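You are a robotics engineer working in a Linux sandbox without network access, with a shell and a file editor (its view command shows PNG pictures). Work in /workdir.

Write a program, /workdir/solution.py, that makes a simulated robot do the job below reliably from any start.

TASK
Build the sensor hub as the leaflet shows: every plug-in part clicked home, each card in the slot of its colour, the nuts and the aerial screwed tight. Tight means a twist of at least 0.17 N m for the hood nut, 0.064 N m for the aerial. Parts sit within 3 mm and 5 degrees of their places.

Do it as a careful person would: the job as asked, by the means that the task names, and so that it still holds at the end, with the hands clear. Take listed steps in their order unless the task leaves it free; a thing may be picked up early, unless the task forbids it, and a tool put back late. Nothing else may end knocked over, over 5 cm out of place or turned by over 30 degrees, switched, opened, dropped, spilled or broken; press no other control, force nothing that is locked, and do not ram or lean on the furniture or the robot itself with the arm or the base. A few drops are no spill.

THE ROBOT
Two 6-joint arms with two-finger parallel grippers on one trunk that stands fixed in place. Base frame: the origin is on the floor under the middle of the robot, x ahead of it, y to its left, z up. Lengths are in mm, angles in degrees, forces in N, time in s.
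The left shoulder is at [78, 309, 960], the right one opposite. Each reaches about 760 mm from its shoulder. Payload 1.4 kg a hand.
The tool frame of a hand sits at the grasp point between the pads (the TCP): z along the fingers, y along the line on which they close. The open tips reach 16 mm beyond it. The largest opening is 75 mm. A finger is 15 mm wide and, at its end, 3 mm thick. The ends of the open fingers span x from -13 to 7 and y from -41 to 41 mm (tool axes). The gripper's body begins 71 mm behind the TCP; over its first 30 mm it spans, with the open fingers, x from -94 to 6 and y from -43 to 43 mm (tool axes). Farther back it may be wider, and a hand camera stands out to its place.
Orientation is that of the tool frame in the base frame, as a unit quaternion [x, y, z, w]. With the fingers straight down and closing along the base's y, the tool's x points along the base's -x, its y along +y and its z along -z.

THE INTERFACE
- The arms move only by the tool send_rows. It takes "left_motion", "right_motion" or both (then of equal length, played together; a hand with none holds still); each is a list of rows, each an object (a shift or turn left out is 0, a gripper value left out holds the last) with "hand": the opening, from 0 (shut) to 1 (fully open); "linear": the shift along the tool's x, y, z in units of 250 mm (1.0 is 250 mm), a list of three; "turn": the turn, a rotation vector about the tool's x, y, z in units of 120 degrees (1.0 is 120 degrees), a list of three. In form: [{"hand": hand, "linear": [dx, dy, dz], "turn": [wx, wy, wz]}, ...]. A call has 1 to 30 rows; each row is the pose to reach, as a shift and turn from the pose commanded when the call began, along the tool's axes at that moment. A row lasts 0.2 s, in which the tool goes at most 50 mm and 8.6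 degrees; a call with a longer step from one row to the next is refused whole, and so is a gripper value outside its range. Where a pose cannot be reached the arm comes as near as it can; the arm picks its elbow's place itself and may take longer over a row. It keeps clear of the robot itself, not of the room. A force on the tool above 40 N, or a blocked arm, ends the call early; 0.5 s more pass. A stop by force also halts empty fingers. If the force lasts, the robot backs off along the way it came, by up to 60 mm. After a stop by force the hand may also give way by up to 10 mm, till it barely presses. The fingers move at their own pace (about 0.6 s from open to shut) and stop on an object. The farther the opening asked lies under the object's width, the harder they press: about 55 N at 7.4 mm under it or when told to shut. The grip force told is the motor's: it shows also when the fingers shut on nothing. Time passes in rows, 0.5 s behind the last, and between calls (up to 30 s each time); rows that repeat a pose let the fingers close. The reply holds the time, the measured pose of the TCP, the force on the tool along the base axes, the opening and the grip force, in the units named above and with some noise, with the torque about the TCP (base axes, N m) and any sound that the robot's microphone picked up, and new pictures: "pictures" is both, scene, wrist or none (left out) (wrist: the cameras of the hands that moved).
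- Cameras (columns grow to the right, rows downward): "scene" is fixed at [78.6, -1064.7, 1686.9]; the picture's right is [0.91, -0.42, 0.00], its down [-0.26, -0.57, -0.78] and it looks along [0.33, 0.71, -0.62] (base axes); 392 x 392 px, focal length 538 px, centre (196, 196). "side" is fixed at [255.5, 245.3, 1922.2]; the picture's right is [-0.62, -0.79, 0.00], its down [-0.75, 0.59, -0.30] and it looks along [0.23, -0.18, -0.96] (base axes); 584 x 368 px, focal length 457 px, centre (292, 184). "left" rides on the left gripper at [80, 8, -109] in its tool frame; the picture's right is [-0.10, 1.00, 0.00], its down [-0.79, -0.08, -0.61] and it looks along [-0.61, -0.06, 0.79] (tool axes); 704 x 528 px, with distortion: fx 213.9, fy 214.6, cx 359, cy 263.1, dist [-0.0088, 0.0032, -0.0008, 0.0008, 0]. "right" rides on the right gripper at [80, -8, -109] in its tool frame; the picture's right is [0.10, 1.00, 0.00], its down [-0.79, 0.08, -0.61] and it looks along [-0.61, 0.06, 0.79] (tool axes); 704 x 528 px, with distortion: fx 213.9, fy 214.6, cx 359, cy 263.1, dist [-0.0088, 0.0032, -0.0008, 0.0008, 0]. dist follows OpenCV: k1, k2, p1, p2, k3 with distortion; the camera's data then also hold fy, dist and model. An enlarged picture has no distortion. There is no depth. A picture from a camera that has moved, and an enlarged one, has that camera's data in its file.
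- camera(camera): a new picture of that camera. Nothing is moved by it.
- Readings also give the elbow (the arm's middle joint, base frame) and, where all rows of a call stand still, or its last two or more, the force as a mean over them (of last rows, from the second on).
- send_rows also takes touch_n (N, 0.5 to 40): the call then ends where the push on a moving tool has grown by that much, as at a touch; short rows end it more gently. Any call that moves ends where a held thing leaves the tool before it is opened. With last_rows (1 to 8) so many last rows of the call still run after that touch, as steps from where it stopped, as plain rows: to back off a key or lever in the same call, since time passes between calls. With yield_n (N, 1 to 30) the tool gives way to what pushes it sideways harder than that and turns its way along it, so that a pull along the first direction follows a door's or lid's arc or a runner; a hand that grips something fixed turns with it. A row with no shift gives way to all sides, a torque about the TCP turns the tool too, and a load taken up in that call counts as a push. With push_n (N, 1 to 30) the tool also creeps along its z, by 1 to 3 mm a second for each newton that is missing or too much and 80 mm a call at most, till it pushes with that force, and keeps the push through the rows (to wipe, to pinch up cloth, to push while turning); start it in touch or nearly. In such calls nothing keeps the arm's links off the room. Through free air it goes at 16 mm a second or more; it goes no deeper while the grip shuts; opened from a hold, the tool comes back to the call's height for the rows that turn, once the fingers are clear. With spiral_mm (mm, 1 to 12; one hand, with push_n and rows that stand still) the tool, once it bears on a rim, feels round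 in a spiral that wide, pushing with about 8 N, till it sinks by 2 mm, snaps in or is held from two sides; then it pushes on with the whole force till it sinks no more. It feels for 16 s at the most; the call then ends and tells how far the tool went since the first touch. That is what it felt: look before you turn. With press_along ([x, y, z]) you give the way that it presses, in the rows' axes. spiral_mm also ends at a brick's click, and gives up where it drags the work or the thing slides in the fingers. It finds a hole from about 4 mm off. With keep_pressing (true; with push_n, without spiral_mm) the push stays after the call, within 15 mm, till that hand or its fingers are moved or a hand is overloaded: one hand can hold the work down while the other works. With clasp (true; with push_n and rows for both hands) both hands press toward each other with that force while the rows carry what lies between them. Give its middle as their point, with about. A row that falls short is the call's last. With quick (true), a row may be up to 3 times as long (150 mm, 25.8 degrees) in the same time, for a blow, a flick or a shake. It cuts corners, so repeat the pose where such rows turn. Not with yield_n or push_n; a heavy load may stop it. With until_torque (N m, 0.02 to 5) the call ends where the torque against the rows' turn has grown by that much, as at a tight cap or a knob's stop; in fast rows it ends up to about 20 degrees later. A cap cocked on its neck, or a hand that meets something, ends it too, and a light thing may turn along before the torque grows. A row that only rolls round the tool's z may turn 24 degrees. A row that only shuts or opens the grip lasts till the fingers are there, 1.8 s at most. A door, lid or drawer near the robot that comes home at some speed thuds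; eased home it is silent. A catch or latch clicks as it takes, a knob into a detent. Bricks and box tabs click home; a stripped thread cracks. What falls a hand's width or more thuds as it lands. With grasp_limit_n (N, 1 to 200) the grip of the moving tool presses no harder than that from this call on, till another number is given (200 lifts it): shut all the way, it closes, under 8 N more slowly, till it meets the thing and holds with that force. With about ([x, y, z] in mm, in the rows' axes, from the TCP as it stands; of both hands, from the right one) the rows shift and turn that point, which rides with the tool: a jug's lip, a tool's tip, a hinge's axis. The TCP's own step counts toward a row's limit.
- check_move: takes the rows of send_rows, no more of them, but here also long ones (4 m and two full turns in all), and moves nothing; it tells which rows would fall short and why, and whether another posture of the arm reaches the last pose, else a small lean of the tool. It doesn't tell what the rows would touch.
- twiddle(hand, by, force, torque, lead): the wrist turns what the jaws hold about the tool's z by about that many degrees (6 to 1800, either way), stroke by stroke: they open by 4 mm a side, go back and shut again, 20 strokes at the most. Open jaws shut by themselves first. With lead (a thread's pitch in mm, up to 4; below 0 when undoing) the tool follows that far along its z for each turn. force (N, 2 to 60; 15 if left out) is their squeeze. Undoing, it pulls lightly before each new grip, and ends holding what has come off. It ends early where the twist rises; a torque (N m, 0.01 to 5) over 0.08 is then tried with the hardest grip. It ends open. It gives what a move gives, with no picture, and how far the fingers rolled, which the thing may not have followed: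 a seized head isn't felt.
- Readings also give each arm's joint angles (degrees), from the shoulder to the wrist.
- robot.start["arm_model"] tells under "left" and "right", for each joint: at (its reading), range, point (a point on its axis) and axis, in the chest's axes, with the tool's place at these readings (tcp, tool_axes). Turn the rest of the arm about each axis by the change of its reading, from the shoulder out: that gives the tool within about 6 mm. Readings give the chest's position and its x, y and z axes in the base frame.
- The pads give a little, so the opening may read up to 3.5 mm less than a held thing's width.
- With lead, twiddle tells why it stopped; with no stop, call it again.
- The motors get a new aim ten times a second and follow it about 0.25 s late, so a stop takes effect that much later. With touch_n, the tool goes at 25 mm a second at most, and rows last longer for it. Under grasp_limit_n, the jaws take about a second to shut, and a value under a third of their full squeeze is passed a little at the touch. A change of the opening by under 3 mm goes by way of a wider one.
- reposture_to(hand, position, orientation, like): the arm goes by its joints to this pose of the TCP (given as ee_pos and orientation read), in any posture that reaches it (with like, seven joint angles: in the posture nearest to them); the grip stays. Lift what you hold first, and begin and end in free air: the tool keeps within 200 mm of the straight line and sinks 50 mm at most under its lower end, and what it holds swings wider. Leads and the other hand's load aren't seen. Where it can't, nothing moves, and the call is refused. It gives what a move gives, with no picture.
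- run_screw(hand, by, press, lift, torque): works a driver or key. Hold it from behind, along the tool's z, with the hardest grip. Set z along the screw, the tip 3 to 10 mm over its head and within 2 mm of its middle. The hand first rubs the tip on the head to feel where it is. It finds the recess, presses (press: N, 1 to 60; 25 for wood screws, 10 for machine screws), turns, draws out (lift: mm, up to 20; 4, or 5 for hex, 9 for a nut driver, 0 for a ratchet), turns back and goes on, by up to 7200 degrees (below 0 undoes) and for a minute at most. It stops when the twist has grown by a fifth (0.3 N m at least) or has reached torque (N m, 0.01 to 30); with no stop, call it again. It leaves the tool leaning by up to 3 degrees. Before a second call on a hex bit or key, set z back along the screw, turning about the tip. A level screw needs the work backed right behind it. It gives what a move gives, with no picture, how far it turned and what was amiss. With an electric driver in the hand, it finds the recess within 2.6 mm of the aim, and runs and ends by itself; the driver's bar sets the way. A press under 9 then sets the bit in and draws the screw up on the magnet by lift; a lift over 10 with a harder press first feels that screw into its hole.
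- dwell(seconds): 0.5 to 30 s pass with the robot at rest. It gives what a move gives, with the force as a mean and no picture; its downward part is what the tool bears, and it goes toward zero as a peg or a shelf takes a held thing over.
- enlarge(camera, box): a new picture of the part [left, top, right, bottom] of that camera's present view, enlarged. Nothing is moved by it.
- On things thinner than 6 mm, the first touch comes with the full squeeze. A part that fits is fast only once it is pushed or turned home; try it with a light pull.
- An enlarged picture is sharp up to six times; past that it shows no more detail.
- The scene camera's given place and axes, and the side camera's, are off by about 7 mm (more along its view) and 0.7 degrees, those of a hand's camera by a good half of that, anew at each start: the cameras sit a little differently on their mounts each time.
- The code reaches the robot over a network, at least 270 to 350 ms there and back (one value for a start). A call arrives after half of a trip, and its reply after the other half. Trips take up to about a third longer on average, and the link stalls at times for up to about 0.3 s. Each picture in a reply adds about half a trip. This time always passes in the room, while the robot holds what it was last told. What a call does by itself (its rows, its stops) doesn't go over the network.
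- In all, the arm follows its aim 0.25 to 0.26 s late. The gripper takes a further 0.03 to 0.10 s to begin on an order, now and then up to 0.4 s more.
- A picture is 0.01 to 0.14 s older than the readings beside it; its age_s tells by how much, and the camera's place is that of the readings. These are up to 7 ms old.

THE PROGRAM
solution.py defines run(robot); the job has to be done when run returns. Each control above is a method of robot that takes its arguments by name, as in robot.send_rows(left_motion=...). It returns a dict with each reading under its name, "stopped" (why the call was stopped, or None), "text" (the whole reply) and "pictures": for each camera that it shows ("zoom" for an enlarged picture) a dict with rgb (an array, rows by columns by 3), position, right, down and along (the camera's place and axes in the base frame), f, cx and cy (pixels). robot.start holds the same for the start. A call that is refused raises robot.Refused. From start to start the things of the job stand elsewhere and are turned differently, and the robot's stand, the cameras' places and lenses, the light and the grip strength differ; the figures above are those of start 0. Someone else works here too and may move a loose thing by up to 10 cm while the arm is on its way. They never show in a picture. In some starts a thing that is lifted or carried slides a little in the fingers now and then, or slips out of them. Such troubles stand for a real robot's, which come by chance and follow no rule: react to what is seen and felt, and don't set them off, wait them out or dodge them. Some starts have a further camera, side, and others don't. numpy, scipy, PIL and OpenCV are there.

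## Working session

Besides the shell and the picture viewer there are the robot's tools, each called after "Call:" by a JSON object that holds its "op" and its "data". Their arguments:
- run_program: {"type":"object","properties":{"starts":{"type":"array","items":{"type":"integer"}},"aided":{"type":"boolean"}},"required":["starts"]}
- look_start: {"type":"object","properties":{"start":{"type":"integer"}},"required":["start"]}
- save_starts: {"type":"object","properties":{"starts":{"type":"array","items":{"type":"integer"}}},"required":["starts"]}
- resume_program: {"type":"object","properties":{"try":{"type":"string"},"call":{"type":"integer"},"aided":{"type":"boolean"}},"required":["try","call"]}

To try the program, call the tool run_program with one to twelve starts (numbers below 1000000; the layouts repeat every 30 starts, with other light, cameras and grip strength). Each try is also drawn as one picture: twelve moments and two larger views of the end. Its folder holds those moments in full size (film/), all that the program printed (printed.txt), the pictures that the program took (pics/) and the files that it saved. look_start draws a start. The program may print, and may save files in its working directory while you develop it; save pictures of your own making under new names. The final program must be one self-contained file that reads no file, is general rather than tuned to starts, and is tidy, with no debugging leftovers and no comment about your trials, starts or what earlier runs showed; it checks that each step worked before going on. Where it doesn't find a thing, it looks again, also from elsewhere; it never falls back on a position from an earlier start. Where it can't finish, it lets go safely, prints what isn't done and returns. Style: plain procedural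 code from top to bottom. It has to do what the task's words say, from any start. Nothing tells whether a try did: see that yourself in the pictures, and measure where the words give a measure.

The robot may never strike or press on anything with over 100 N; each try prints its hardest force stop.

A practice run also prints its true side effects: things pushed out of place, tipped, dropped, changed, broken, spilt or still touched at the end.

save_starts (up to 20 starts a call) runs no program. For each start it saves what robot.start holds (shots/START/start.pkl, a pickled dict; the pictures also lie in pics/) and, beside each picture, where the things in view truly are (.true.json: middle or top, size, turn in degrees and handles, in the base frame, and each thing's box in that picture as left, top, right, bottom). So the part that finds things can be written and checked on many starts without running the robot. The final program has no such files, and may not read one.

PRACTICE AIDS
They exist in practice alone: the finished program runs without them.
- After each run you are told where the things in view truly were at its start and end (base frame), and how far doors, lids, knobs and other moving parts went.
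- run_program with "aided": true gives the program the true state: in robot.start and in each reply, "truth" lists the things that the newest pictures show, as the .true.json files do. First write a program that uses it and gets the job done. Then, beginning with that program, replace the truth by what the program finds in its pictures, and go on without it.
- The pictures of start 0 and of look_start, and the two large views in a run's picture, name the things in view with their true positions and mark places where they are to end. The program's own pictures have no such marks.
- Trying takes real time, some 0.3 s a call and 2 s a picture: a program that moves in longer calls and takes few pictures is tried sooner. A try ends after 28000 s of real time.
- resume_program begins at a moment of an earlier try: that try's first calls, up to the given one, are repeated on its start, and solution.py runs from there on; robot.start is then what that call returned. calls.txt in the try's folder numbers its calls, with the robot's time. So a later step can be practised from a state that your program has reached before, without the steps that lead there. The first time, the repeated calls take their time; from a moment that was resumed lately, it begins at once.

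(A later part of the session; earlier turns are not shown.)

```bash
cd /workdir; grep -n "'home'\]\|home=" src/*.py; cat src/g_look.py src/h_plan.py src/j_grasps.py
```

```text
src/e_state.py:83:    return tool_pose(thing['hand']) if thing['hand'] else pose_of(thing['home']) if thing['home'] else np.eye(4)
src/e_state.py:105:def set_pose(thing, pose, slack, hand=None, home=None):
src/e_state.py:106:    thing.update(found=True, hand=hand, home=home)
src/g_look.py:53:    slots = np.concatenate(slots + [the('chassis')['slots']] * thing['home'])
src/i_find.py:214:        if thing['kind'] not in BIG and not thing['home'] and not thing['hand'] and shows_bare(picture, colours, thing):
src/i_find.py:250:    thing.update(found=False, hand=None, home=False)
src/i_find.py:285:        return any(thing['found'] and not thing['home'] for thing in things_of(kind))
src/j_grasps.py:85:        cloud = np.concatenate([cloud, obstacles(*[thing for thing in THINGS if thing['home'] or thing['kind'] in ('chassis', job['kind'])])])
src/j_grasps.py:135:    return [other for other in known() if thing['kind'] in BIG and not thing['hand'] and not other['home'] and other['kind'] not in BIG + ('aerial',)]
src/k_handle.py:171:    return [other for other in known(thing, the('chassis')) if not other['home'] and (near & footprints([corners_of(other)])).any()]
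src/k_handle.py:204:        for thing in sorted((thing for thing in known() if thing['kind'] == job['kind'] and not thing['home']),
src/m_build.py:19:    seen = {kind: register(picture, the(kind)) for kind in BIG[::-1] if kind == 'chassis' or the(kind)['home']}
src/m_build.py:225:            return set_pose(thing, goal_of(job) @ turn(0, 0, turned - wrap(turned, SYMMETRY.get(kind, 360))), slack, home=True)
src/n_main.py:27:            if job['base'] == 'chassis' or the(job['base'])['home']:


# ---------------------------------------------------------------- looking with the hand cameras

def snap(hand, points, margin=0.0):
    """An enlarged picture from the hand's camera that shows the points, with a margin (mm) round them."""
    local = apply(inv(camera_pose(hand)), np.atleast_2d(points))
    depth = np.maximum(local[:, 2:], 30)
    pixels, room = local[:, :2] / depth * 214 + (359, 263), margin * 214 / depth
    low, high = np.maximum((pixels - room).min(0), 0), np.minimum((pixels + room).max(0), (704, 528))
    half = np.clip(((high - low) / (704, 528)).max(), 1 / 6, 1) * vec(352, 264)
    middle = np.clip((low + high) / 2, half, (704, 528) - half)
    return enlarged(hand, [*(middle - half), *(middle + half)])


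def enlarged(hand, corners):
    picture = dict(call('enlarge', camera=hand, box=[float(value) for value in corners])['pictures']['zoom'])
    given = frame(picture['position'], np.stack([picture['right'], picture['down'], picture['along']], 1))
    picture.update(hand=hand, q=unchain(hand, inv(shoulder(hand)) @ given @ inv(mount(hand))), width=ARMS[hand]['width'])
    return picture


def seen_from(picture, thing):
    if thing['hand'] == picture['hand']:
        return inv(lens(picture['hand'])) @ own_pose(thing)
    return inv(camera_pose(picture['hand'], picture['q'])) @ pose_of(thing)


def scenery(picture, thing=None):
    """The fingers and the other things in view, in the camera's frame."""
    hand = picture['hand']
    scene = [(finger_shape(picture['width']), inv(lens(hand))),
             (gripper(ARMS[OTHER[hand]]['width']), inv(camera_pose(hand, picture['q'])) @ tool_pose(OTHER[hand]))]
    scene += [(SHAPES[other['kind']], seen_from(picture, other)) for other in known(thing)]
    corners = [apply(pose, np.concatenate([body['points'] for body in shape])) for shape, pose in scene]
    size = picture['rgb'].shape[1::-1]
    return [item for item, points in zip(scene, corners) if points[:, 2].max() > 20
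            and (project(picture, points).max(0) > 0).all() and (project(picture, points).min(0) < size).all()]


def measure(picture, shape, function, slots, others, least, gate, start=None):
    """Fits a shape whose pose in the camera's frame is a function of the state, and corrects the state by it."""
    guess, rates = linearised(function, slots)
    expected = rates @ WORLD['spread'] @ rates.T
    doubt = np.sqrt(np.linalg.eigvalsh(expected[:3, :3]).max()) * picture['f'] / max(guess[2, 3], 60)
    search = min(4 * doubt + 6, 200) if start is None else 6
    pose, share, found, noise = fit(picture, shape, guess, 4 * expected + np.diag([0.25] * 6), others, search, start)
    return share >= least and correct(rates, found, noise, gate)


def register(picture, thing, least=0.55, gate=50, start=None):
    slots = [SLOTS[hand] for hand in {picture['hand'], thing['hand']} - {None}] + [thing['slots']]
    slots = np.concatenate(slots + [the('chassis')['slots']] * thing['home'])
    return measure(picture, SHAPES[thing['kind']], lambda: seen_from(picture, thing), slots, scenery(picture, thing), least, gate, start)


def observe(hand, thing, margin=10, least=0.55):
    """Takes a picture of a thing and corrects its pose. Tells whether it was seen where it should be."""
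    return register(snap(hand, apply(pose_of(thing), CORNERS[thing['kind']]), margin), thing, least)


def find_fingers(hand):
    picture = snap(hand, apply(tool_pose(hand), np.array([(0, -ARMS[hand]['width'] / 2, 0), (0, ARMS[hand]['width'] / 2, 0)])), 40)
    return measure(picture, finger_shape(picture['width']), lambda: inv(lens(hand)), SLOTS[hand][21:], (), 0.4, 60)


# ---------------------------------------------------------------- ways through free space

PARKED = {hand: shift(250, 520 * s, 1000) @ pointing(40 * s, 10) for hand, s in SIDE.items()}
GRIPPERS = {}
BULGES = np.array([(x, side * y, z) for x, y, z in ((-140, 36, -205), (-140, 36, -132), (-96, 62, -80), (96, 24, -110)) for side in (-1, 1)])


def gripper(opening):
    key = round(opening)
    if key not in GRIPPERS:
        GRIPPERS[key] = finger_shape(key) + WRIST
    return GRIPPERS[key]


def obstacles(*skipped):
    return np.concatenate([np.zeros((0, 3))] + [apply(pose_of(thing), SKINS[thing['kind']]) for thing in known(*skipped) if not thing['hand']])


def clearance(bodies, pose, cloud, enough=20.0):
    """How far convex bodies at a pose stay from a cloud of points and from the table, which the fingertips may touch."""
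    corners = [apply(pose, body['points']) for body in bodies]
    low, high = np.min([c.min(0) for c in corners], 0), np.max([c.max(0) for c in corners], 0)
    gap = min(enough, *(c[:, 2].min() - TABLE + 3 * (body['points'][0, 2] > 0) for c, body in zip(corners, bodies)))
    near = cloud[cloud[:, 2] > low[2] - enough]
    near = near[((near > low - enough) & (near < high + enough)).all(1)]
    for body, points in zip(bodies, corners):
        close = near[((near > points.min(0) - gap) & (near < points.max(0) + gap)).all(1)]
        if len(close):
            gap = min(gap, (apply(inv(pose), close) @ body['planes'][:, :3].T + body['planes'][:, 3]).max(1).min())
    return gap


def load_of(hand):
    """The gripper's bodies and the box round what it holds."""
    thing, bodies = ARMS[hand]['held'], gripper(ARMS[hand]['width'])
    if thing is None:
        return bodies
    corners = CORNERS[thing['kind']]
    return bodies + [solid(apply(own_pose(thing), box(*zip(corners.min(0), corners.max(0)), 'black')['points']), 'black')]


def reach_cost(hand, poses):
    """What it costs to have the tool at poses: more near the joints' limits, near the trunk, and with the arm stretched or folded."""
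    q = joints_for(hand, poses)
    spare, elbow, rear = leeway(q), q[..., 2], (poses[..., 0, :3] @ BULGES.T).min(-1) + poses[..., 0, 3]
    cost = sum(np.maximum(0, excess) ** 2 for excess in ((12 - spare) / 8, (np.abs(elbow - 105) - 40) / 30, (185 - rear) / 25, (q[..., 0] - 56) / 8))
    return np.where((spare > 2.5) & (rear > 150) & (q[..., 0] < 68), cost, np.inf)


def raised(pose, height):
    return shift(0, 0, height) @ pose


def approach_cost(hand, poses):
    """What it costs to bring the tool down to poses from above."""
    return np.maximum(reach_cost(hand, poses), reach_cost(hand, raised(poses, 20)))


def limited(q):
    return np.clip(q, LOWEST + 1, HIGHEST - 1)


def route(hand, goal):
    """A path of joint readings to a tool pose: up, over everything in the way, and down."""
    start, bodies, cloud = tool_pose(hand), load_of(hand), np.concatenate([obstacles(), arm_points(OTHER[hand])])
    far = norm(twist(inv(start) @ goal) * (1, 1, 1, 2, 2, 2)) > 90
    needed = min(15, clearance(bodies, start, cloud) - 1, clearance(bodies, goal, cloud) - 1)
    points, best = np.concatenate([body['points'] for body in bodies]), None
    for height in range(int(TABLE), 1061, 30):
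        up, down = ([limited(joints_for(hand, shift(0, 0, z - pose[2, 3]) @ pose))
                     for z in np.linspace(pose[2, 3], max(height, pose[2, 3]), int(max(0, height - pose[2, 3]) / 45 + 1.99))]
                    for pose in (start, goal))
        across = [tool_pose(hand, q) for q in np.linspace(up[-1], down[-1], int(np.abs(up[-1] - down[-1]).max() / 3) + 3)]
        gap = min(apply(pose, points)[:, 2].min() for pose in across) - TABLE - 45 if far else 20
        if gap > 0:
            gap = min(clearance(bodies, pose, cloud) for pose in across) - (15 if far else needed)
        if best is None or gap > best[0]:
            best = gap, up[1:] + down[::-1]
        if gap >= 0:
            break
    return best[1]


def edge_points(bodies):
    return np.concatenate([np.linspace(body['points'][a], body['points'][b], 7) for body in bodies for a, b, _, _ in body['edges']])


def arm_points(hand, q=None):
    """Points over an arm's gripper and along its links, now or at the joint readings q."""
    q = ARMS[hand]['q'] if q is None else q
    elbow = apply(shoulder(hand) @ turn(0, 0, -SIDE[hand] * q[0]) @ shift(20, 0, 0) @ turn(0, q[1], 0), vec(0, 0, 264))
    links = np.linspace(elbow, apply(tool_pose(hand, q), vec(-80, 0, -166)), 12)
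    links = (links[:, None] + 35 * np.vstack([np.eye(3), -np.eye(3)])).reshape(-1, 3)
    return np.concatenate([links, apply(tool_pose(hand, q), edge_points(load_of(hand)))])


def arm_gap(hand, q, other_q=None):
    """How far an arm at the joint readings q stays from the other one."""
    return cKDTree(arm_points(OTHER[hand], other_q)).query(arm_points(hand, q), distance_upper_bound=100)[0].min()


def park(hand):
    if norm(tool_pose(hand)[:3, 3] - PARKED[hand][:3, 3]) > 40:
        travel(hand, PARKED[hand], alone=False)


def travel(hand, goal, opening=None, alone=True):
    """Goes to a pose through free air. Unless both hands are to work together, the other one makes way first."""
    if alone:
        park(OTHER[hand])
    return any(follow(hand, route(hand, goal), opening=opening) for _ in range(2))


def viewpoint(hand, target, distance, steep=45, heading=None, working=None):
    """A tool pose from which the hand's camera sees a point past its own fingers, the other arm and the things.

    If the other arm is to work at the point, with the joint readings working, the view runs across its camera's."""
    outward = np.degrees(np.arctan2(*(target - shoulder(hand)[:3, 3])[1::-1]))
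    options, other_view = [], unit(target - camera_pose(OTHER[hand], working)[:3, 3]) * (working is not None)
    for yaw, tilt, far in itertools.product(outward + np.arange(-90, 91, 15), range(-20, 51, 10), distance * vec(1, 1.25, 1.6, 2.2)):
        pose = shift(*target) @ pointing(yaw, tilt) @ inv(shift(*lens(hand)[:3, 3] + far * vec(-0.31, 0, 0.95)))
        if (reach := reach_cost(hand, pose)) < np.inf:
            options.append((far / distance * 2 + abs(tilt + 18 - steep) / 30 + abs(wrap(yaw - (outward if heading is None else heading))) / 60
                            + reach / 4 + 5 * (other_view @ pose[:3, :3] @ vec(-0.31, 0, 0.95)) ** 4, pose))
    cloud, other = obstacles(), cKDTree(arm_points(OTHER[hand], working))
    tall = cKDTree(cloud[cloud[:, 2] > target[2] + 20])
    for _, pose in sorted(options, key=first):
        sight = np.linspace((pose @ lens(hand))[:3, 3], target, 60)
        if (other.query(sight[:-int(3600 / distance)])[0].min() > 15 and tall.query(sight)[0].min() > 8
                and clearance(load_of(hand), pose, cloud, 25) > 20
                and all(arm_gap(hand, joints_for(hand, pose), q) > 70 for q in (None, working))):
            return pose
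    return None


# ---------------------------------------------------------------- choosing grasps

# The block that the fingers pinch: its middle, length and width, its foot and top, and how low the fingertips go on it.
HOLDS = {'relay': (0, 0, 15, 28, 0, 27, 13), 'fuse': (0, 0, 26, 10, 0, 18, 10), 'flex': (0, 0, 24, 12, 0, 12, 6.8),
         'terminal': (0, 0, 22, 14, 0, 18, 10), 'board': (-3, 8, 22, 39, 0, 24.4, 6), 'hood': (0, 0, 56, 18, LID, LID + 16, LID + 3),
         'nut': (0, 0, 24, 24, 0, 14, 3.5), 'aerial': (0, 0, 15, 15, 0, 28, 7), **{colour: (0, 0, 12, 32, 34, 44, 35) for colour in CARDS}}
TILTS = (-35, -24, -12, 0, 10, 20, 28, 36, 44, 51, 56, 61, 67)
SCREWED = ('nut', 'aerial')
CHANCE = np.random.default_rng(0)
STAGING = 3.0
MARGIN = 7.0
OPEN_GRIPPER = edge_points(gripper(75))
# The leaflet's steps: the kind of part, the thing it goes on, and its place on that thing.
JOBS = [{'kind': kind, 'base': base, 'pose': shift(*place), 'done': False} for kind, base, place in [
    ('board', 'chassis', (0, 0, PLATE + 10.6)),
    *[(kind, 'board', (x, y, 0)) for kind in CARDS + ('relay', 'fuse') for x, y in PLACES[kind]],
    ('hood', 'chassis', (0, 24, PLATE + 1.8)),
    *[('nut', 'hood', (x, 0, LID)) for x, _ in POSTS],
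    *[(kind, 'board', (x, y, 0)) for kind in ('flex', 'terminal') for x, y in PLACES[kind]],
    ('aerial', 'hood', (75, 0, LID + 3))]]


def on_chassis(job):
    """The drawn place of a job's part on the chassis."""
    return job['pose'] if job['base'] == 'chassis' else on_chassis(next(base for base in JOBS if base['kind'] == job['base'])) @ job['pose']


def pinch(x, y, low, heading, tilt):
    """The tool's pose with the fingertips over a point and their lowest corner at a height."""
    corner = 6.5 * np.clip(tilt / 40, -1, 1)
    rise = (6.5 - abs(corner)) * abs(np.sin(np.radians(tilt)))
    return shift(x, y, low + rise) @ pointing(heading, tilt) @ shift(0.5 - corner, 0, -16)


def grasp(use, pose, width, tilt, cost=0.0, family=None):
    """A way to hold a thing: what it serves for, the tool's pose in the thing's frame, the width pinched, and a cost."""
    return {'use': use, 'pose': pose, 'width': width, 'cost': cost + (tilt / 36) ** 2 + 0.5 * (tilt < 0), 'family': family}


def fitting_grasps(kind):
    """The grasps with which a part can be put in its place."""
    x, y, length, width, _, _, low = HOLDS[kind]
    tilts = (0, 4, 8, 12) if kind in SCREWED else TILTS[1:] if kind in BIG else TILTS[1:-3]
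    return [grasp('fit', pinch(x, y, low, heading, tilt), length if heading % 180 else width, tilt,
                  tilt * (kind in SCREWED), (heading % SYMMETRY.get(kind, 360), tilt))
            for heading in range(0, 360, 20 if kind in SCREWED else 90) for tilt in tilts]


def edge_grasps(kind):
    """The grasps across a lying card's side edges, which leave its grip block free for the other hand."""
    return [grasp('give', inv(rest) @ pinch(*apply(rest, vec(0, 0, 23))[:2], TABLE + 0.5, heading, tilt), 56, tilt)
            for rest in resting_poses(kind)[1:3] for heading in (0, 180) for tilt in TILTS[1:-4]]


def carrying_grasps(kind, pose, step):
    """The grasps from above on a thing in any pose. A rough one is askew, and turns the thing as it closes."""
    x, y, length, width, foot, top, low = HOLDS[kind]
    block = apply(pose, box(span(x, length), span(y, width), (foot, top), 'black')['points'])
    middle, level = apply(pose, vec(x, y, 0.4 * foot + 0.6 * top)), pose[:3, np.argmin(np.abs(pose[2, :3]) + (0.1, 0, 0.2))]
    low = max(TABLE + 1.5, block[:, 2].max() - (4.5 if kind in CARDS else max(top - low, 9)))
    grasps = []
    for angle, tilt in itertools.product(range(0, 360, step), TILTS):
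        tool = pinch(*middle[:2], low, np.degrees(np.arctan2(level[1], level[0])) + angle, tilt)
        if kind in SCREWED and lean_of(pose) < 45:
            grasps.append(grasp('rough', inv(pose) @ tool, width, tilt))
        elif (across := np.ptp(block @ tool[:3, 1])) < 62:
            grasps.append(grasp('rough' if angle % 90 else 'carry', inv(pose) @ tool, across, tilt, 0.5 + 4 * (angle % 90 > 0)))
    return grasps


def crowding(opening, pose, cloud, roomy=4.0):
    gap = clearance(gripper(min(opening, 75)), pose, cloud, roomy)
    return 2.5 * (1 - gap / roomy) ** 2 if gap > 0 else np.inf


def fitting_costs(job, grasps):
    """For each hand and grasp, the cost of finishing a job with it, once the chassis is where it is to go."""
    hub = WORLD.get('goal', pose_of(the('chassis')))
    there = [other for other in JOBS if other['done']] + list(itertools.takewhile(lambda other: other is not job, JOBS))
    cloud = apply(hub, np.concatenate([SKINS['chassis']] + [apply(on_chassis(other), SKINS[other['kind']])
                                                            for other in JOBS if any(other is each for each in there)]))
    if 'goal' not in WORLD:
        cloud = np.concatenate([cloud, obstacles(*[thing for thing in THINGS if thing['home'] or thing['kind'] in ('chassis', job['kind'])])])
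    costs, ways = np.full((2, len(grasps)), np.inf), np.zeros((2, len(grasps)))
    for i, each in enumerate(grasps):
        tool = hub @ on_chassis(job) @ each['pose']
        reach = vec(*[approach_cost(hand, tool) for hand in HANDS])
        if each['use'] == 'fit' and reach.min() < np.inf:
            alike = [other['family'] == each['family'] for other in grasps]
            costs[:, alike] = np.minimum(costs[:, alike], (reach + each['cost'] + crowding(each['width'] + 4, tool, cloud, 2.5))[:, None])
            ways[:, alike] += (reach < 2.5)[:, None]
    if job['kind'] in SCREWED:
        costs += (12 / (ways + 0.01)) ** 2 - 1
    for i, each in enumerate(grasps):
        if each['use'] == 'give':
            for h in (0, 1):
                takers = [j for j in np.argsort(costs[1 - h]) if grasps[j]['use'] == 'fit' and costs[1 - h, j] < np.inf][:4]
                costs[h, i] = min([costs[1 - h, j] + meeting_cost(each['pose'], grasps[j]) for j in takers], default=np.inf)
    return costs


def meeting_cost(giver, taker):
    """How near two grippers come when both are on a card."""
    lifted = shift(0, 0, 2 * TABLE)
    return crowding(taker['width'] + 16, lifted @ taker['pose'], apply(lifted @ giver, OPEN_GRIPPER), 14)


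def hemmed_in(thing):
    """Whether the fingertips may not get down beside a card: it rests on something, or they did not before."""
    return place_of(thing)[2] > TABLE + 7 or abs(lean_of(pose_of(thing)) - 81) > 11 or len(thing['failed']) > 0


def picking_costs(thing, grasps):
    """For each hand and grasp, the cost of taking a thing from where it is. Notes how far the fingers should open."""
    pose, cloud = pose_of(thing), obstacles()
    tools = pose @ np.array([each['pose'] for each in grasps])
    costs = np.array([approach_cost(hand, tools) for hand in HANDS])
    for i, (each, tool) in enumerate(zip(grasps, tools)):
        if costs[:, i].min() < np.inf:
            cost, each['opening'] = np.inf, 75
            for spare in (16, 11, 7):
                if cost > (16 - spare) / 7 and abs(tool[2, 1]) < 0.6:
                    cost, each['opening'] = min((cost, each['opening']), (
                        crowding(each['width'] + spare, tool, cloud, 3) + (16 - spare) / 7, each['width'] + spare))
            costs[:, i] += cost + each['cost'] + 8 * (each['use'] == 'give' and hemmed_in(thing))
            for hand, failed in thing['failed']:
                costs[HANDS.index(hand), i] += 2 * (norm(rotvec(inv(failed) @ each['pose'])) < 15)
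    return costs


def movable_for(thing):
    """The small things that could be cleared away to make room for a large one that is still to be picked up."""
    return [other for other in known() if thing['kind'] in BIG and not thing['hand'] and not other['home'] and other['kind'] not in BIG + ('aerial',)]


def spots_for(thing, rests):
    """Poses in which a thing could be put down with room round it, which rest each is, and their costs."""
    kind, movable = thing['kind'], movable_for(thing)
    taken = footprints([corners_of(other) for other in known(thing, *movable) if not other['hand']] + WORLD['kept'])
    room, parts = distance_from(taken | ~WORLD['bench']), np.array([place_of(other) for other in movable]).reshape(-1, 3)
    radii = vec(*[norm(np.ptp(corners_of(other), axis=0)[:2]) / 2 for other in movable])
    low, high = CORNERS[kind].min(0), CORNERS[kind].max(0)
    lattice = np.array(list(itertools.product(*[np.linspace(a, b, int((b - a) / 25) + 2) for a, b in zip(low, high)])))
    places = GRID[25:125:4, 55:345:4].reshape(-1, 3) * (1, 1, 0)
    places = places[room[cells_of(places)] > 15]
    spots, numbers, costs = [], [], []
    for (number, rest), yaw in itertools.product(enumerate(rests), range(0, 360, 15)):
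        turned = turn(0, 0, yaw) @ rest
        gap = room[cells_of(places[:, None] + apply(turned, lattice))].min(1)
        here, gap = places[gap > 8], gap[gap > 8]
        local = apply(inv(turned), parts - here[:, None])
        covered = (np.maximum(low - local, local - high)[..., :2].max(2) < radii + 8).sum(1)
        spots.append(turned + np.pad(here[..., None], ((0, 0), (0, 1), (3, 0))))
        numbers.append(np.full(len(here), number))
        costs.append((np.maximum(0, (25 if kind in BIG else 40) - gap) / 20) ** 2 + covered
                     + np.linalg.norm((here - place_of(thing))[:, :2], axis=1) / 600)
    spots, numbers, costs = map(np.concatenate, (spots, numbers, costs))
    chosen = np.argsort(costs + 7 * CHANCE.random(len(costs)))[:2000]
    return spots[chosen], numbers[chosen], costs[chosen]


def plan(thing, job, must_move=False):
    """The cheapest way to get a thing to where a job needs it, putting it down up to twice for a new grasp.

    Gives the cost and the first step: a hand, a grasp, and the pose in which to put the thing down, or None."""
    kind, pose = thing['kind'], pose_of(thing)
    grasps = fitting_grasps(kind) + (edge_grasps(kind) if kind in CARDS else [])
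    last, now = fitting_costs(job, grasps), picking_costs(thing, grasps)
    h, i = np.unravel_index(np.argmin(now + last), now.shape)
    direct = np.inf if must_move else now[h, i] + last[h, i], HANDS[h], grasps[i], None
    if direct[0] < STAGING + 2 * last.min() + 0.5:
        return direct
    fallen = kind not in CARDS and lean_of(pose) > 45
    rests = resting_poses(kind)[:5 if fallen else 1] if kind not in CARDS else resting_poses(kind)[slice(7, 11) if lean_of(pose) > 140 else slice(1, 3)]
    others = carrying_grasps(kind, pose, 15)
    costs = picking_costs(thing, others)
    best = np.argsort(costs.min(0))[:60 if fallen else 24]
    later = [each for rest in rests[kind not in SCREWED:] if fallen or kind in SCREWED
             for each in carrying_grasps(kind, rest, 90) if each['cost'] > 1]
    grasps += [others[i] for i in best] + later
    now = np.hstack([now, costs[:, best], np.full((2, len(later)), np.inf)])
    last = np.hstack([last, np.full((2, len(grasps) - last.shape[1]), np.inf)])
    return min(direct, plan_by_table(thing, rests, grasps, now, np.minimum(last, 25) if must_move else last), key=first)


def plan_by_table(thing, rests, grasps, now, last):
    spots, numbers, price = spots_for(thing, rests)
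    if not len(spots):
        return np.inf, None, None, None
    tools, own = np.array([each['pose'] for each in grasps]), vec(*[each['cost'] for each in grasps])
    there, cloud, checked = np.full((len(spots), 2, len(grasps)), np.inf, np.float32), obstacles(thing, *movable_for(thing)), set()
    for (number, rest), (i, each) in itertools.product(enumerate(rests), enumerate(grasps)):
        if abs((rest @ tools[i])[2, 1]) < 0.2 and (cost := crowding(each['width'] + 10, rest @ tools[i], cloud[:0], 3)) < np.inf:
            for h, hand in enumerate(HANDS):
                there[numbers == number, h, i] = cost + approach_cost(hand, spots[numbers == number] @ tools[i])
    for _ in range(250):
        held, stages = last, []
        for _ in range(2):
            onward = (there + own + held).reshape(len(spots), -1)
            via = there + (onward.min(1) + price + STAGING)[:, None, None]
            stages.insert(0, (via, onward, held < last))
            held = np.minimum(last, via.min(0))
        total = now + via.min(0)
        h, i = taken = np.unravel_index(np.argmin(total), total.shape)
        visits = []
        for via, onward, staged in stages:
            spot = np.argmin(via[:, taken[0], taken[1]])
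            visits.append((spot, taken[1]))
            taken = np.unravel_index(np.argmin(onward[spot]), last.shape)
            visits.append((spot, taken[1]))
            if not staged[taken]:
                break
        if np.isinf(total[h, i]) or checked >= set(visits):
            return total[h, i], HANDS[h], grasps[i], spots[visits[0][0]]
        for spot, j in set(visits) - checked:
            cost = crowding(grasps[j]['width'] + 14, spots[spot] @ tools[j] @ shift(0, 0, -3), cloud, 6)
            there[spot, :, j] += cost * (cost > 0.3)
            price[np.linalg.norm((spots - spots[spot])[:, :2, 3], axis=1) < 30] += 0.2 * (cost > 1)
        checked |= set(visits)
    return np.inf, None, None, None
```

```bash
cd /workdir; cp /tmp/src025/*.py src/; sed -i "s#sub('src/e_state.py',\"\[the('chassis')#sub('src/g_look.py',\"[the('chassis')#" /tmp/e1.py; python3 /tmp/e1.py; diff -rq src /tmp/src025; cat src/k_handle.py src/l_drag.py
```

```text
Files src/e_state.py and /tmp/src025/e_state.py differ
Files src/g_look.py and /tmp/src025/g_look.py differ
Files src/h_plan.py and /tmp/src025/h_plan.py differ
Files src/i_find.py and /tmp/src025/i_find.py differ
Files src/j_grasps.py and /tmp/src025/j_grasps.py differ
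Files src/k_handle.py and /tmp/src025/k_handle.py differ
Files src/m_build.py and /tmp/src025/m_build.py differ
Files src/n_main.py and /tmp/src025/n_main.py differ


# ---------------------------------------------------------------- picking up and putting down

def holding(hand):
    """Whether the fingers still have their thing between them. If not, it counts as lost."""
    arm = ARMS[hand]
    if arm['held'] is not None and arm['width'] < min(3, arm['gripped'] / 2):
        lose(arm['held'])
    return arm['held'] is not None


def see_held(picture, thing, least=0.5):
    """Corrects the pose of a held thing by a picture. A good view also finds it after it has slid in the fingers."""
    if register(picture, thing, least, 20):
        return True
    big, before = thing['kind'] in BIG, WORLD['spread'].copy()
    if big or picture['hand'] == thing['hand']:
        slid = np.kron(np.eye(2), inv(own_pose(thing))[:3, :3]) * ((3, 0.5, 3, 0.5, 4, 0.5) if big else (4, 0.5, 4, 1, 8, 1))
        WORLD['spread'][np.ix_(thing['slots'], thing['slots'])] += slid @ slid.T
        if register(picture, thing, least + 0.17, 40):
            return True
    WORLD['spread'] = before
    return False


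def close_on(hand, thing, hold):
    """Shuts the fingers on a thing. Tells whether they stopped at its width."""
    grip(hand, 0)
    width = ARMS[hand]['width']
    if not (width > 5 if hold['use'] == 'rough' else abs(width + 1 - hold['width']) < 3.5):
        return False
    off = twist(inv(tool_pose(hand)) @ pose_of(thing) @ hold['pose']) * (1, 0, 1, 0, 1, 0)
    set_pose(thing, tool_pose(hand) @ from_twist(off) @ inv(hold['pose']), np.zeros(6), hand)
    slack = np.kron(np.eye(2), hold['pose'][:3, :3]) * (1, 0.4, 1, 0.7, 1.5, 0.7) * (2 if thing['kind'] in CARDS else 1)
    lever = np.eye(6)
    lever[:3, 3:] = np.cross(apply(hold['pose'], vec(0, 0, 12)), np.radians(np.eye(3))).T
    WORLD['spread'][np.ix_(thing['slots'], thing['slots'])] = lever @ slack @ slack.T @ lever.T
    ARMS[hand].update(held=thing, gripped=width, hold=hold)
    return True


def let_go(hand):
    """Opens the fingers as far as there is room, and lifts them off the thing."""
    arm, thing = ARMS[hand], ARMS[hand]['held']
    width, cloud = max(arm['gripped'], arm['hold']['width']), obstacles()
    spare = next((spare for spare in (14, 10, 7) if clearance(gripper(min(75, width + spare)), tool_pose(hand), cloud) > 0.5), 4)
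    set_pose(thing, pose_of(thing), (2, 2, 2, 2, 2, 3))
    arm['held'] = None
    play({hand: [resting(hand)] * 3}, width + spare)
    slide(hand, raised(tool_pose(hand), 45))


def feel_bench(hand, pose):
    """If there is room, goes on from a pose till the open fingers touch the bench, which tells how high the tool truly is."""
    tips = np.array([(x, side * ARMS[hand]['width'] / 2, 16) for x in (-7, 6) for side in (-1, 1)])
    points = apply(pose, tips)
    lowest, drop = np.argmin(points[:, 2]), points[:, 2].min() - TABLE
    if drop > 16 or not WORLD['bench'][cells_of(points)].all() or clearance(gripper(ARMS[hand]['width']), raised(pose, -drop), obstacles(), 3) < 2:
        return False
    if bear(hand, raised(pose, -drop - 5), points[lowest], 0.5):
        tip, rates = linearised(lambda: tool_pose(hand) @ shift(*tips[lowest]), SLOTS[hand])
        correct(tip[2:3, :3] @ rates[:3], vec(TABLE - 0.7 - tip[2, 3]), np.full((1, 1), 0.8 ** 2), 12)
    return True


def pick(hand, thing, hold):
    """Takes a thing with a grasp, unless it turns out to lie differently. Tells whether it is in the hand."""
    def tool(height):
        return raised(pose_of(thing) @ hold['pose'], height)
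    planned, edgewise, hemmed = tool(0), hold['use'] == 'give', hemmed_in(thing)
    travel(hand, tool(55), hold['opening'])
    if not confirm(hand, thing):
        discover(hand)
        return False
    if norm(twist(inv(planned) @ tool(0)) * (1, 1, 1, 2, 2, 2)) > 30:
        return False
    settle(hand, tool(20), 3, 2)
    if not (observe(hand, thing) or confirm(hand, thing)) or (edgewise and hemmed_in(thing) and not hemmed):
        return False
    thing['failed'].append((hand, hold['pose']))
    if not edgewise:
        feel_bench(hand, tool(0))
    settle(hand, tool(4 * edgewise), 1.5, 3)
    if edgewise and (hemmed or not feel_bench(hand, tool(0))):
        bear(hand, tool(-1), tool(0)[:3, 3], 0.5)
    sideways, height, _ = miss_of(hand, tool(0), tool(0)[:3, 3])
    if max(sideways, height) < 5.5 and not close_on(hand, thing, hold):
        grip(hand, hold['opening'])
        loosen(thing, looseness(thing['kind']))
    slide(hand, raised(tool_pose(hand), 40))
    if holding(hand):
        thing['failed'].pop()
    return ARMS[hand]['held'] is not None


def put_down(hand, spot):
    """Sets the held thing down on the bench in a pose, and looks where it stands then."""
    thing, rough = ARMS[hand]['held'], ARMS[hand]['hold']['use'] == 'rough'

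    def tool(height):
        return raised(spot @ inv(own_pose(thing)), height)
    travel(hand, tool(30))
    if holding(hand):
        if not rough:
            see_held(snap(hand, corners_of(thing), 15), thing)
        settle(hand, tool(8), 3, 1)
        bear(hand, tool(-2), spot[:3, 3], 0.5)
    if holding(hand):
        let_go(hand)
        thing['failed'] = []
        set_pose(thing, upright(*place_of(thing)[:2], 0, yaw_of(pose_of(thing) @ inv(spot))) @ shift(*-apply(spot, MIDDLES[thing['kind']])[:2], 0)
                 @ spot, looseness(thing['kind']))
        if rough or not confirm(hand, thing):
            thing['found'] = False
            discover(hand)


def meeting_place(giver, takers):
    """Where in the air the other hand can best take the held card, and with which of the grasps (with their costs)."""
    taker, held, side = OTHER[giver], inv(own_pose(ARMS[giver]['held'])), SIDE[giver]
    turns = np.array([pointing(side * yaw, tilt) @ turn(0, 0, roll) for yaw in (-30, 0, 30, 60, 90)
                      for tilt in range(0, 91, 15) for roll in range(-120, 121, 20)])
    tools = np.concatenate([shift(x, side * y, 940) @ turns for x in (340, 400, 460) for y in (0, 80)])
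    options, cloud = [], obstacles()
    for cost, hold in takers:
        giving = tools @ inv(hold['pose']) @ held
        apart = side * ((giving - tools) @ vec(-40, 0, -166, 1))[:, 1]
        costs = (cost + meeting_cost(held, hold) + reach_cost(giver, giving) + reach_cost(taker, tools) + reach_cost(taker, tools @ shift(0, 0, -50))
                 + np.maximum(0, 200 - apart) / 60 + (tools[:, 2, 2] + giving[:, 2, 2] + 2) ** 2)
        options += [(costs[i], giving[i], tools[i], hold) for i in np.argsort(costs)[:12] if costs[i] < np.inf]
    for _, giving, taking, hold in sorted(options, key=first):
        if (min(clearance(gripper(75), pose, cloud) for pose in (giving, taking)) >= 20
                and clearance(WRIST, taking, arm_points(giver, joints_for(giver, giving))) > 10):
            return giving, hold
    return None, None


def hand_over(giver, job):
    """Passes a card that is held by its edges to the other hand, which takes its grip block."""
    taker, card, holds = OTHER[giver], ARMS[giver]['held'], fitting_grasps(job['kind'])
    see_held(snap(giver, corners_of(card), 15), card)
    costs = fitting_costs(job, holds)[HANDS.index(taker)]
    giving, hold = meeting_place(giver, [(costs[i], holds[i]) for i in np.argsort(costs)[:8] if costs[i] < np.inf])
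    if giving is None:
        return False

    def tool(back):
        return pose_of(card) @ hold['pose'] @ shift(0, 0, -back)
    travel(giver, giving)
    if holding(giver):
        see_held(snap(giver, corners_of(card), 15), card)
        travel(taker, tool(60), hold['width'] + 16, alone=False)
    for back in (22, 0):
        if not holding(giver):
            return False
        see_held(snap(taker, corners_of(card), 25), card, 0.42)
        settle(taker, tool(back), 3 if back else 1.2, 3)
    if not close_on(taker, card, hold):
        grip(taker, hold['width'] + 16)
        slide(taker, tool_pose(taker) @ shift(0, 0, -60))
        return False
    ARMS[giver]['held'] = None
    grip(giver, 75)
    slide(giver, tool_pose(giver) @ shift(0, 0, -70))
    return holding(taker)


def set_aside(hand):
    """Puts whatever the hand holds down on a free spot."""
    if holding(hand):
        thing, cloud = ARMS[hand]['held'], obstacles()
        spots, numbers, costs = spots_for(thing, resting_poses(thing['kind'])[:3 if thing['kind'] in CARDS else 5])
        tools = spots @ inv(own_pose(thing))
        costs += reach_cost(hand, tools) + 10 * (tools[:, 2, 2] + 1) + 5 * ((numbers == 0) == (thing['kind'] in CARDS))
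        for i in np.argsort(costs)[:100]:
            if costs[i] < np.inf and crowding(ARMS[hand]['width'] + 12, raised(tools[i], 2), cloud) < np.inf:
                return put_down(hand, spots[i])
        if len(spots):
            put_down(hand, spots[np.argmin(costs)])


def lying_in(outlines, thing):
    """The loose things, besides one, that lie in or beside an area."""
    near = distance_from(footprints(outlines)) < MARGIN
    return [other for other in known(thing, the('chassis')) if not other['home'] and (near & footprints([corners_of(other)])).any()]


def shift_to(spot, hand, thing, hold):
    """Moves a thing to a spot on the bench. A large one first gets room made for it."""
    if thing['kind'] in BIG:
        clear_area([apply(spot, CORNERS[thing['kind']])], thing)
    if thing['found'] and not lying_in([apply(spot, CORNERS[thing['kind']])], thing) and pick(hand, thing, hold):
        put_down(hand, spot)


def clear_area(outlines, owner):
    """Moves the parts out of an area that a thing needs, to where they can be taken for their jobs later."""
    kept = WORLD['kept']
    WORLD['kept'] = kept + [points + MARGIN * unit(points - points.mean(0)) for points in outlines]
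    for _ in range(24):
        for thing in sorted(lying_in(outlines, owner), key=lambda thing: (len(thing['failed']), thing['kind'] not in BIG)):
            jobs = [job for job in JOBS if job['kind'] == thing['kind']]
            cost, hand, hold, spot = plan(thing, min(jobs, key=lambda job: abs(place_of(thing)[1] / 5 + job['pose'][0, 3])), must_move=True)
            if np.isfinite(cost):
                shift_to(spot, hand, thing, hold)
                break
        else:
            break
    WORLD['kept'] = kept


def fetch(job):
    """Gets a part for a job into a hand, held so that it can go into its place. Gives that hand, or None."""
    for _ in range(10):
        if not search(job['kind']):
            return None
        loose = [thing for thing in known() if thing['kind'] == job['kind'] and not thing['home']]
        in_place = [thing for thing in loose if norm((pose_of(thing) - goal_of(job))[:3, 3]) < 20]
        cost, hand, hold, spot, thing = min(((*plan(thing, job), thing) for thing in in_place or loose), key=first)
        if np.isinf(cost):
            lose(thing)
        elif spot is not None:
            shift_to(spot, hand, thing, hold)
        elif pick(hand, thing, hold):
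            if hold['use'] == 'fit':
                return hand
            if hand_over(hand, job):
                return OTHER[hand]
            set_aside(hand)
    return None


# ---------------------------------------------------------------- drawing the chassis into reach

SOLE = np.array([(x, y, 0.0) for x in (-150, 150) for y in (-80, 80)])
LIFT = 62
LEAD = vec(40, 40, 0, 0, 0, 15)


def hub_cost(x, y, yaw):
    """How badly the hands reach the screws, and the sockets from the front, with the chassis at a place."""
    hub = upright(x, y, TABLE, yaw)
    screws = apply(hub, np.array([on_chassis(job)[:3, 3] for job in JOBS if job['kind'] in SCREWED]))
    reach = np.min([np.linalg.norm((screws - shoulder(hand)[:3, 3])[:, :2], axis=1) for hand in HANDS], 0)
    return ((np.maximum(0, reach - 435) / 22) ** 2).sum() + (wrap(yaw + 90) / 20) ** 2 + (y / 150) ** 2 + (max(0, 410 - x) / 30) ** 2


def way_between(*stops):
    """Poses of the chassis, a short step apart, through stops (x, y, yaw)."""
    places = [place for a, b in zip(stops, stops[1:]) for place in np.linspace(a, b, int(norm((b - a) * (1, 1, 2.5)) / 15) + 2)[1:]]
    return [upright(x, y, TABLE, yaw) for x, y, yaw in places]


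def swept(way):
    return [apply(pose, SOLE) for pose in way]


def chassis_way():
    """The best way for the chassis to a place where all work on it is in reach, with few parts to clear from it."""
    pose = pose_of(the('chassis'))
    start = vec(*pose[:2, 3], yaw_of(pose))
    fixed = ~WORLD['bench'] & ~footprints([apply(pose, SOLE)])
    outlines = [(8 if thing['kind'] in RAISED else 4 if thing['kind'] == 'hood' else 0.3,
                 np.nonzero(distance_from(footprints([corners_of(thing)])) < MARGIN + 2)) for thing in known(the('chassis'))]

    def trouble(way):
        area = footprints(swept(way))
        return (area & fixed).sum() / 12 + sum(price for price, cells in outlines if area[cells].any())
    goals = sorted((hub_cost(*goal), goal) for goal in itertools.product(range(380, 541, 8), range(-200, 201, 20), range(-130, -49, 10)))
    goals = sorted((cost + trouble([upright(x, y, TABLE, yaw)]), cost, (x, y, yaw)) for cost, (x, y, yaw) in goals[:1500])
    best = hub_cost(*start) - 1.5, []
    for least, cost, (x, y, yaw) in goals[:60]:
        for angle in [angle for angle in wrap(yaw - start[2]) + vec(-360, 0, 360) if abs(angle) < 230 and least < best[0]]:
            goal = vec(x, y, start[2] + angle)
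            for early in ((1, 1, 1), (1, 0, 0), (0, 1, 0), (1, 1, 0), (1, 0, 1), (0, 0, 1)):
                way = way_between(start, np.where(early, goal, start), goal)
                best = min(best, (cost + trouble(way) + len(way) / 25, way), key=first)
    return best[1]


def post_holds(way):
    """For each hand a grasp on one of the chassis's posts, and how many steps of the way both can follow."""
    cloud, way = obstacles(the('chassis')), np.array([pose_of(the('chassis'))] + way)
    way = way[np.maximum.accumulate([abs(yaw_of(inv(way[0]) @ pose)) for pose in way]) < 55]
    holds = {post: [(pinch(*post, PLATE + 35, heading, tilt), tilt) for heading in range(0, 360, 15) for tilt in range(0, 49, 8)] for post in POSTS}
    costs = {(hand, post): np.array([np.maximum.accumulate(np.maximum(reach_cost(hand, way @ hold), reach_cost(hand, raised(way @ hold, LIFT))))
                                     + (tilt / 30) ** 2 for hold, tilt in holds[post]]) for hand in HANDS for post in POSTS}
    for steps in sorted({len(way) - 1, *range(2, len(way) - 1, 2)} - {0}, reverse=True):
        stops, options = way[[0, steps // 2, steps]], []
        for hand, post in zip(HANDS, sorted(POSTS, key=lambda post: -apply(stops[1], vec(*post, 0))[1])):
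            ranked = [(costs[hand, post][i, steps], holds[post][i][0]) for i in np.argsort(costs[hand, post][:, steps])]
            options.append([(cost, hold) for cost, hold in ranked[:40] if cost < np.inf
                            and min(clearance(gripper(40), pose @ hold, cloud, 4) for pose in stops) > 3])
        for (_, left), (_, right) in sorted(itertools.product(*options), key=lambda pair: pair[0][0] + pair[1][0])[:300]:
            if all(arm_gap('left', joints_for('left', raised(pose @ left, a)), joints_for('right', raised(pose @ right, b))) > 40
                   for a, b in ((0, 0), (0, LIFT), (LIFT, LIFT)) for pose in stops):
                return {'left': left, 'right': right}, steps
    return None, 0


def drag(way):
    """Takes the chassis by its posts and slides it along as much of the way as one grasp allows."""
    chassis = the('chassis')
    holds, steps = post_holds(way)
    if steps < 1:
        return
    for hand in HANDS:
        park(hand)
    for hand in HANDS:
        planned, blocking = pose_of(chassis), len(lying_in(swept(way[:steps]), chassis))
        travel(hand, raised(planned @ holds[hand], LIFT), 40, alone=False)
        discover(hand)
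        if not (observe(hand, chassis) or confirm(hand, chassis)):
            return
        if norm(twist(inv(planned) @ pose_of(chassis))) > 20 or len(lying_in(swept(way[:steps]), chassis)) > blocking:
            return
    for hand in HANDS:
        settle(hand, pose_of(chassis) @ holds[hand], 2.5, 3)
    call('send_rows', left_motion=[{'hand': 0}], right_motion=[{'hand': 0}])
    holds = {hand: inv(pose_of(chassis)) @ tool_pose(hand) for hand in HANDS}

    def dragged():
        ends = [(tool_pose(hand)[:2, 3] @ (1, 1j), holds[hand][:2, 3] @ (1, 1j)) for hand in HANDS]
        spin = (ends[0][0] - ends[1][0]) / (ends[0][1] - ends[1][1])
        middle = (ends[0][0] + ends[1][0] - spin / abs(spin) * (ends[0][1] + ends[1][1])) / 2
        return upright(middle.real, middle.imag, TABLE, np.degrees(np.angle(spin)))
    if all(ARMS[hand]['width'] > 5 for hand in HANDS):
        lead, parts = np.eye(4), np.array_split(np.array(way[:steps]), 1 + steps // 5)
        for part in parts + [parts[-1][-1:]] * 3:
            if not play({hand: paced(hand, [aim_of(hand)] + [limited(joints_for(hand, pose @ lead @ holds[hand])) for pose in part], 10) for hand in HANDS}):
                break
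            if norm(twist(inv(dragged()) @ way[steps - 1]) * (1, 1, 1, 2, 2, 2)) < 6:
                break
            lead = from_twist(np.clip(twist(lead) + 0.8 * twist(inv(dragged()) @ part[-1]), -LEAD, LEAD))
        play({hand: paced(hand, [aim_of(hand), ARMS[hand]['q']], 10) for hand in HANDS})
        set_pose(chassis, dragged(), (8, 8, 0.3, 0.1, 0.1, 4))
    call('send_rows', left_motion=[{'hand': 0.55}], right_motion=[{'hand': 0.55}])
    play({hand: leading(hand, line(hand, raised(tool_pose(hand), LIFT)), 25) for hand in HANDS})
    for hand in HANDS:
        observe(hand, chassis)


def place_chassis():
    for _ in range(9):
        way = chassis_way() if search('chassis') else []
        if not way:
            break
        WORLD['goal'] = way[-1]
        clear_area(swept(way), the('chassis'))
        drag(way)
    WORLD.pop('goal', None)
```

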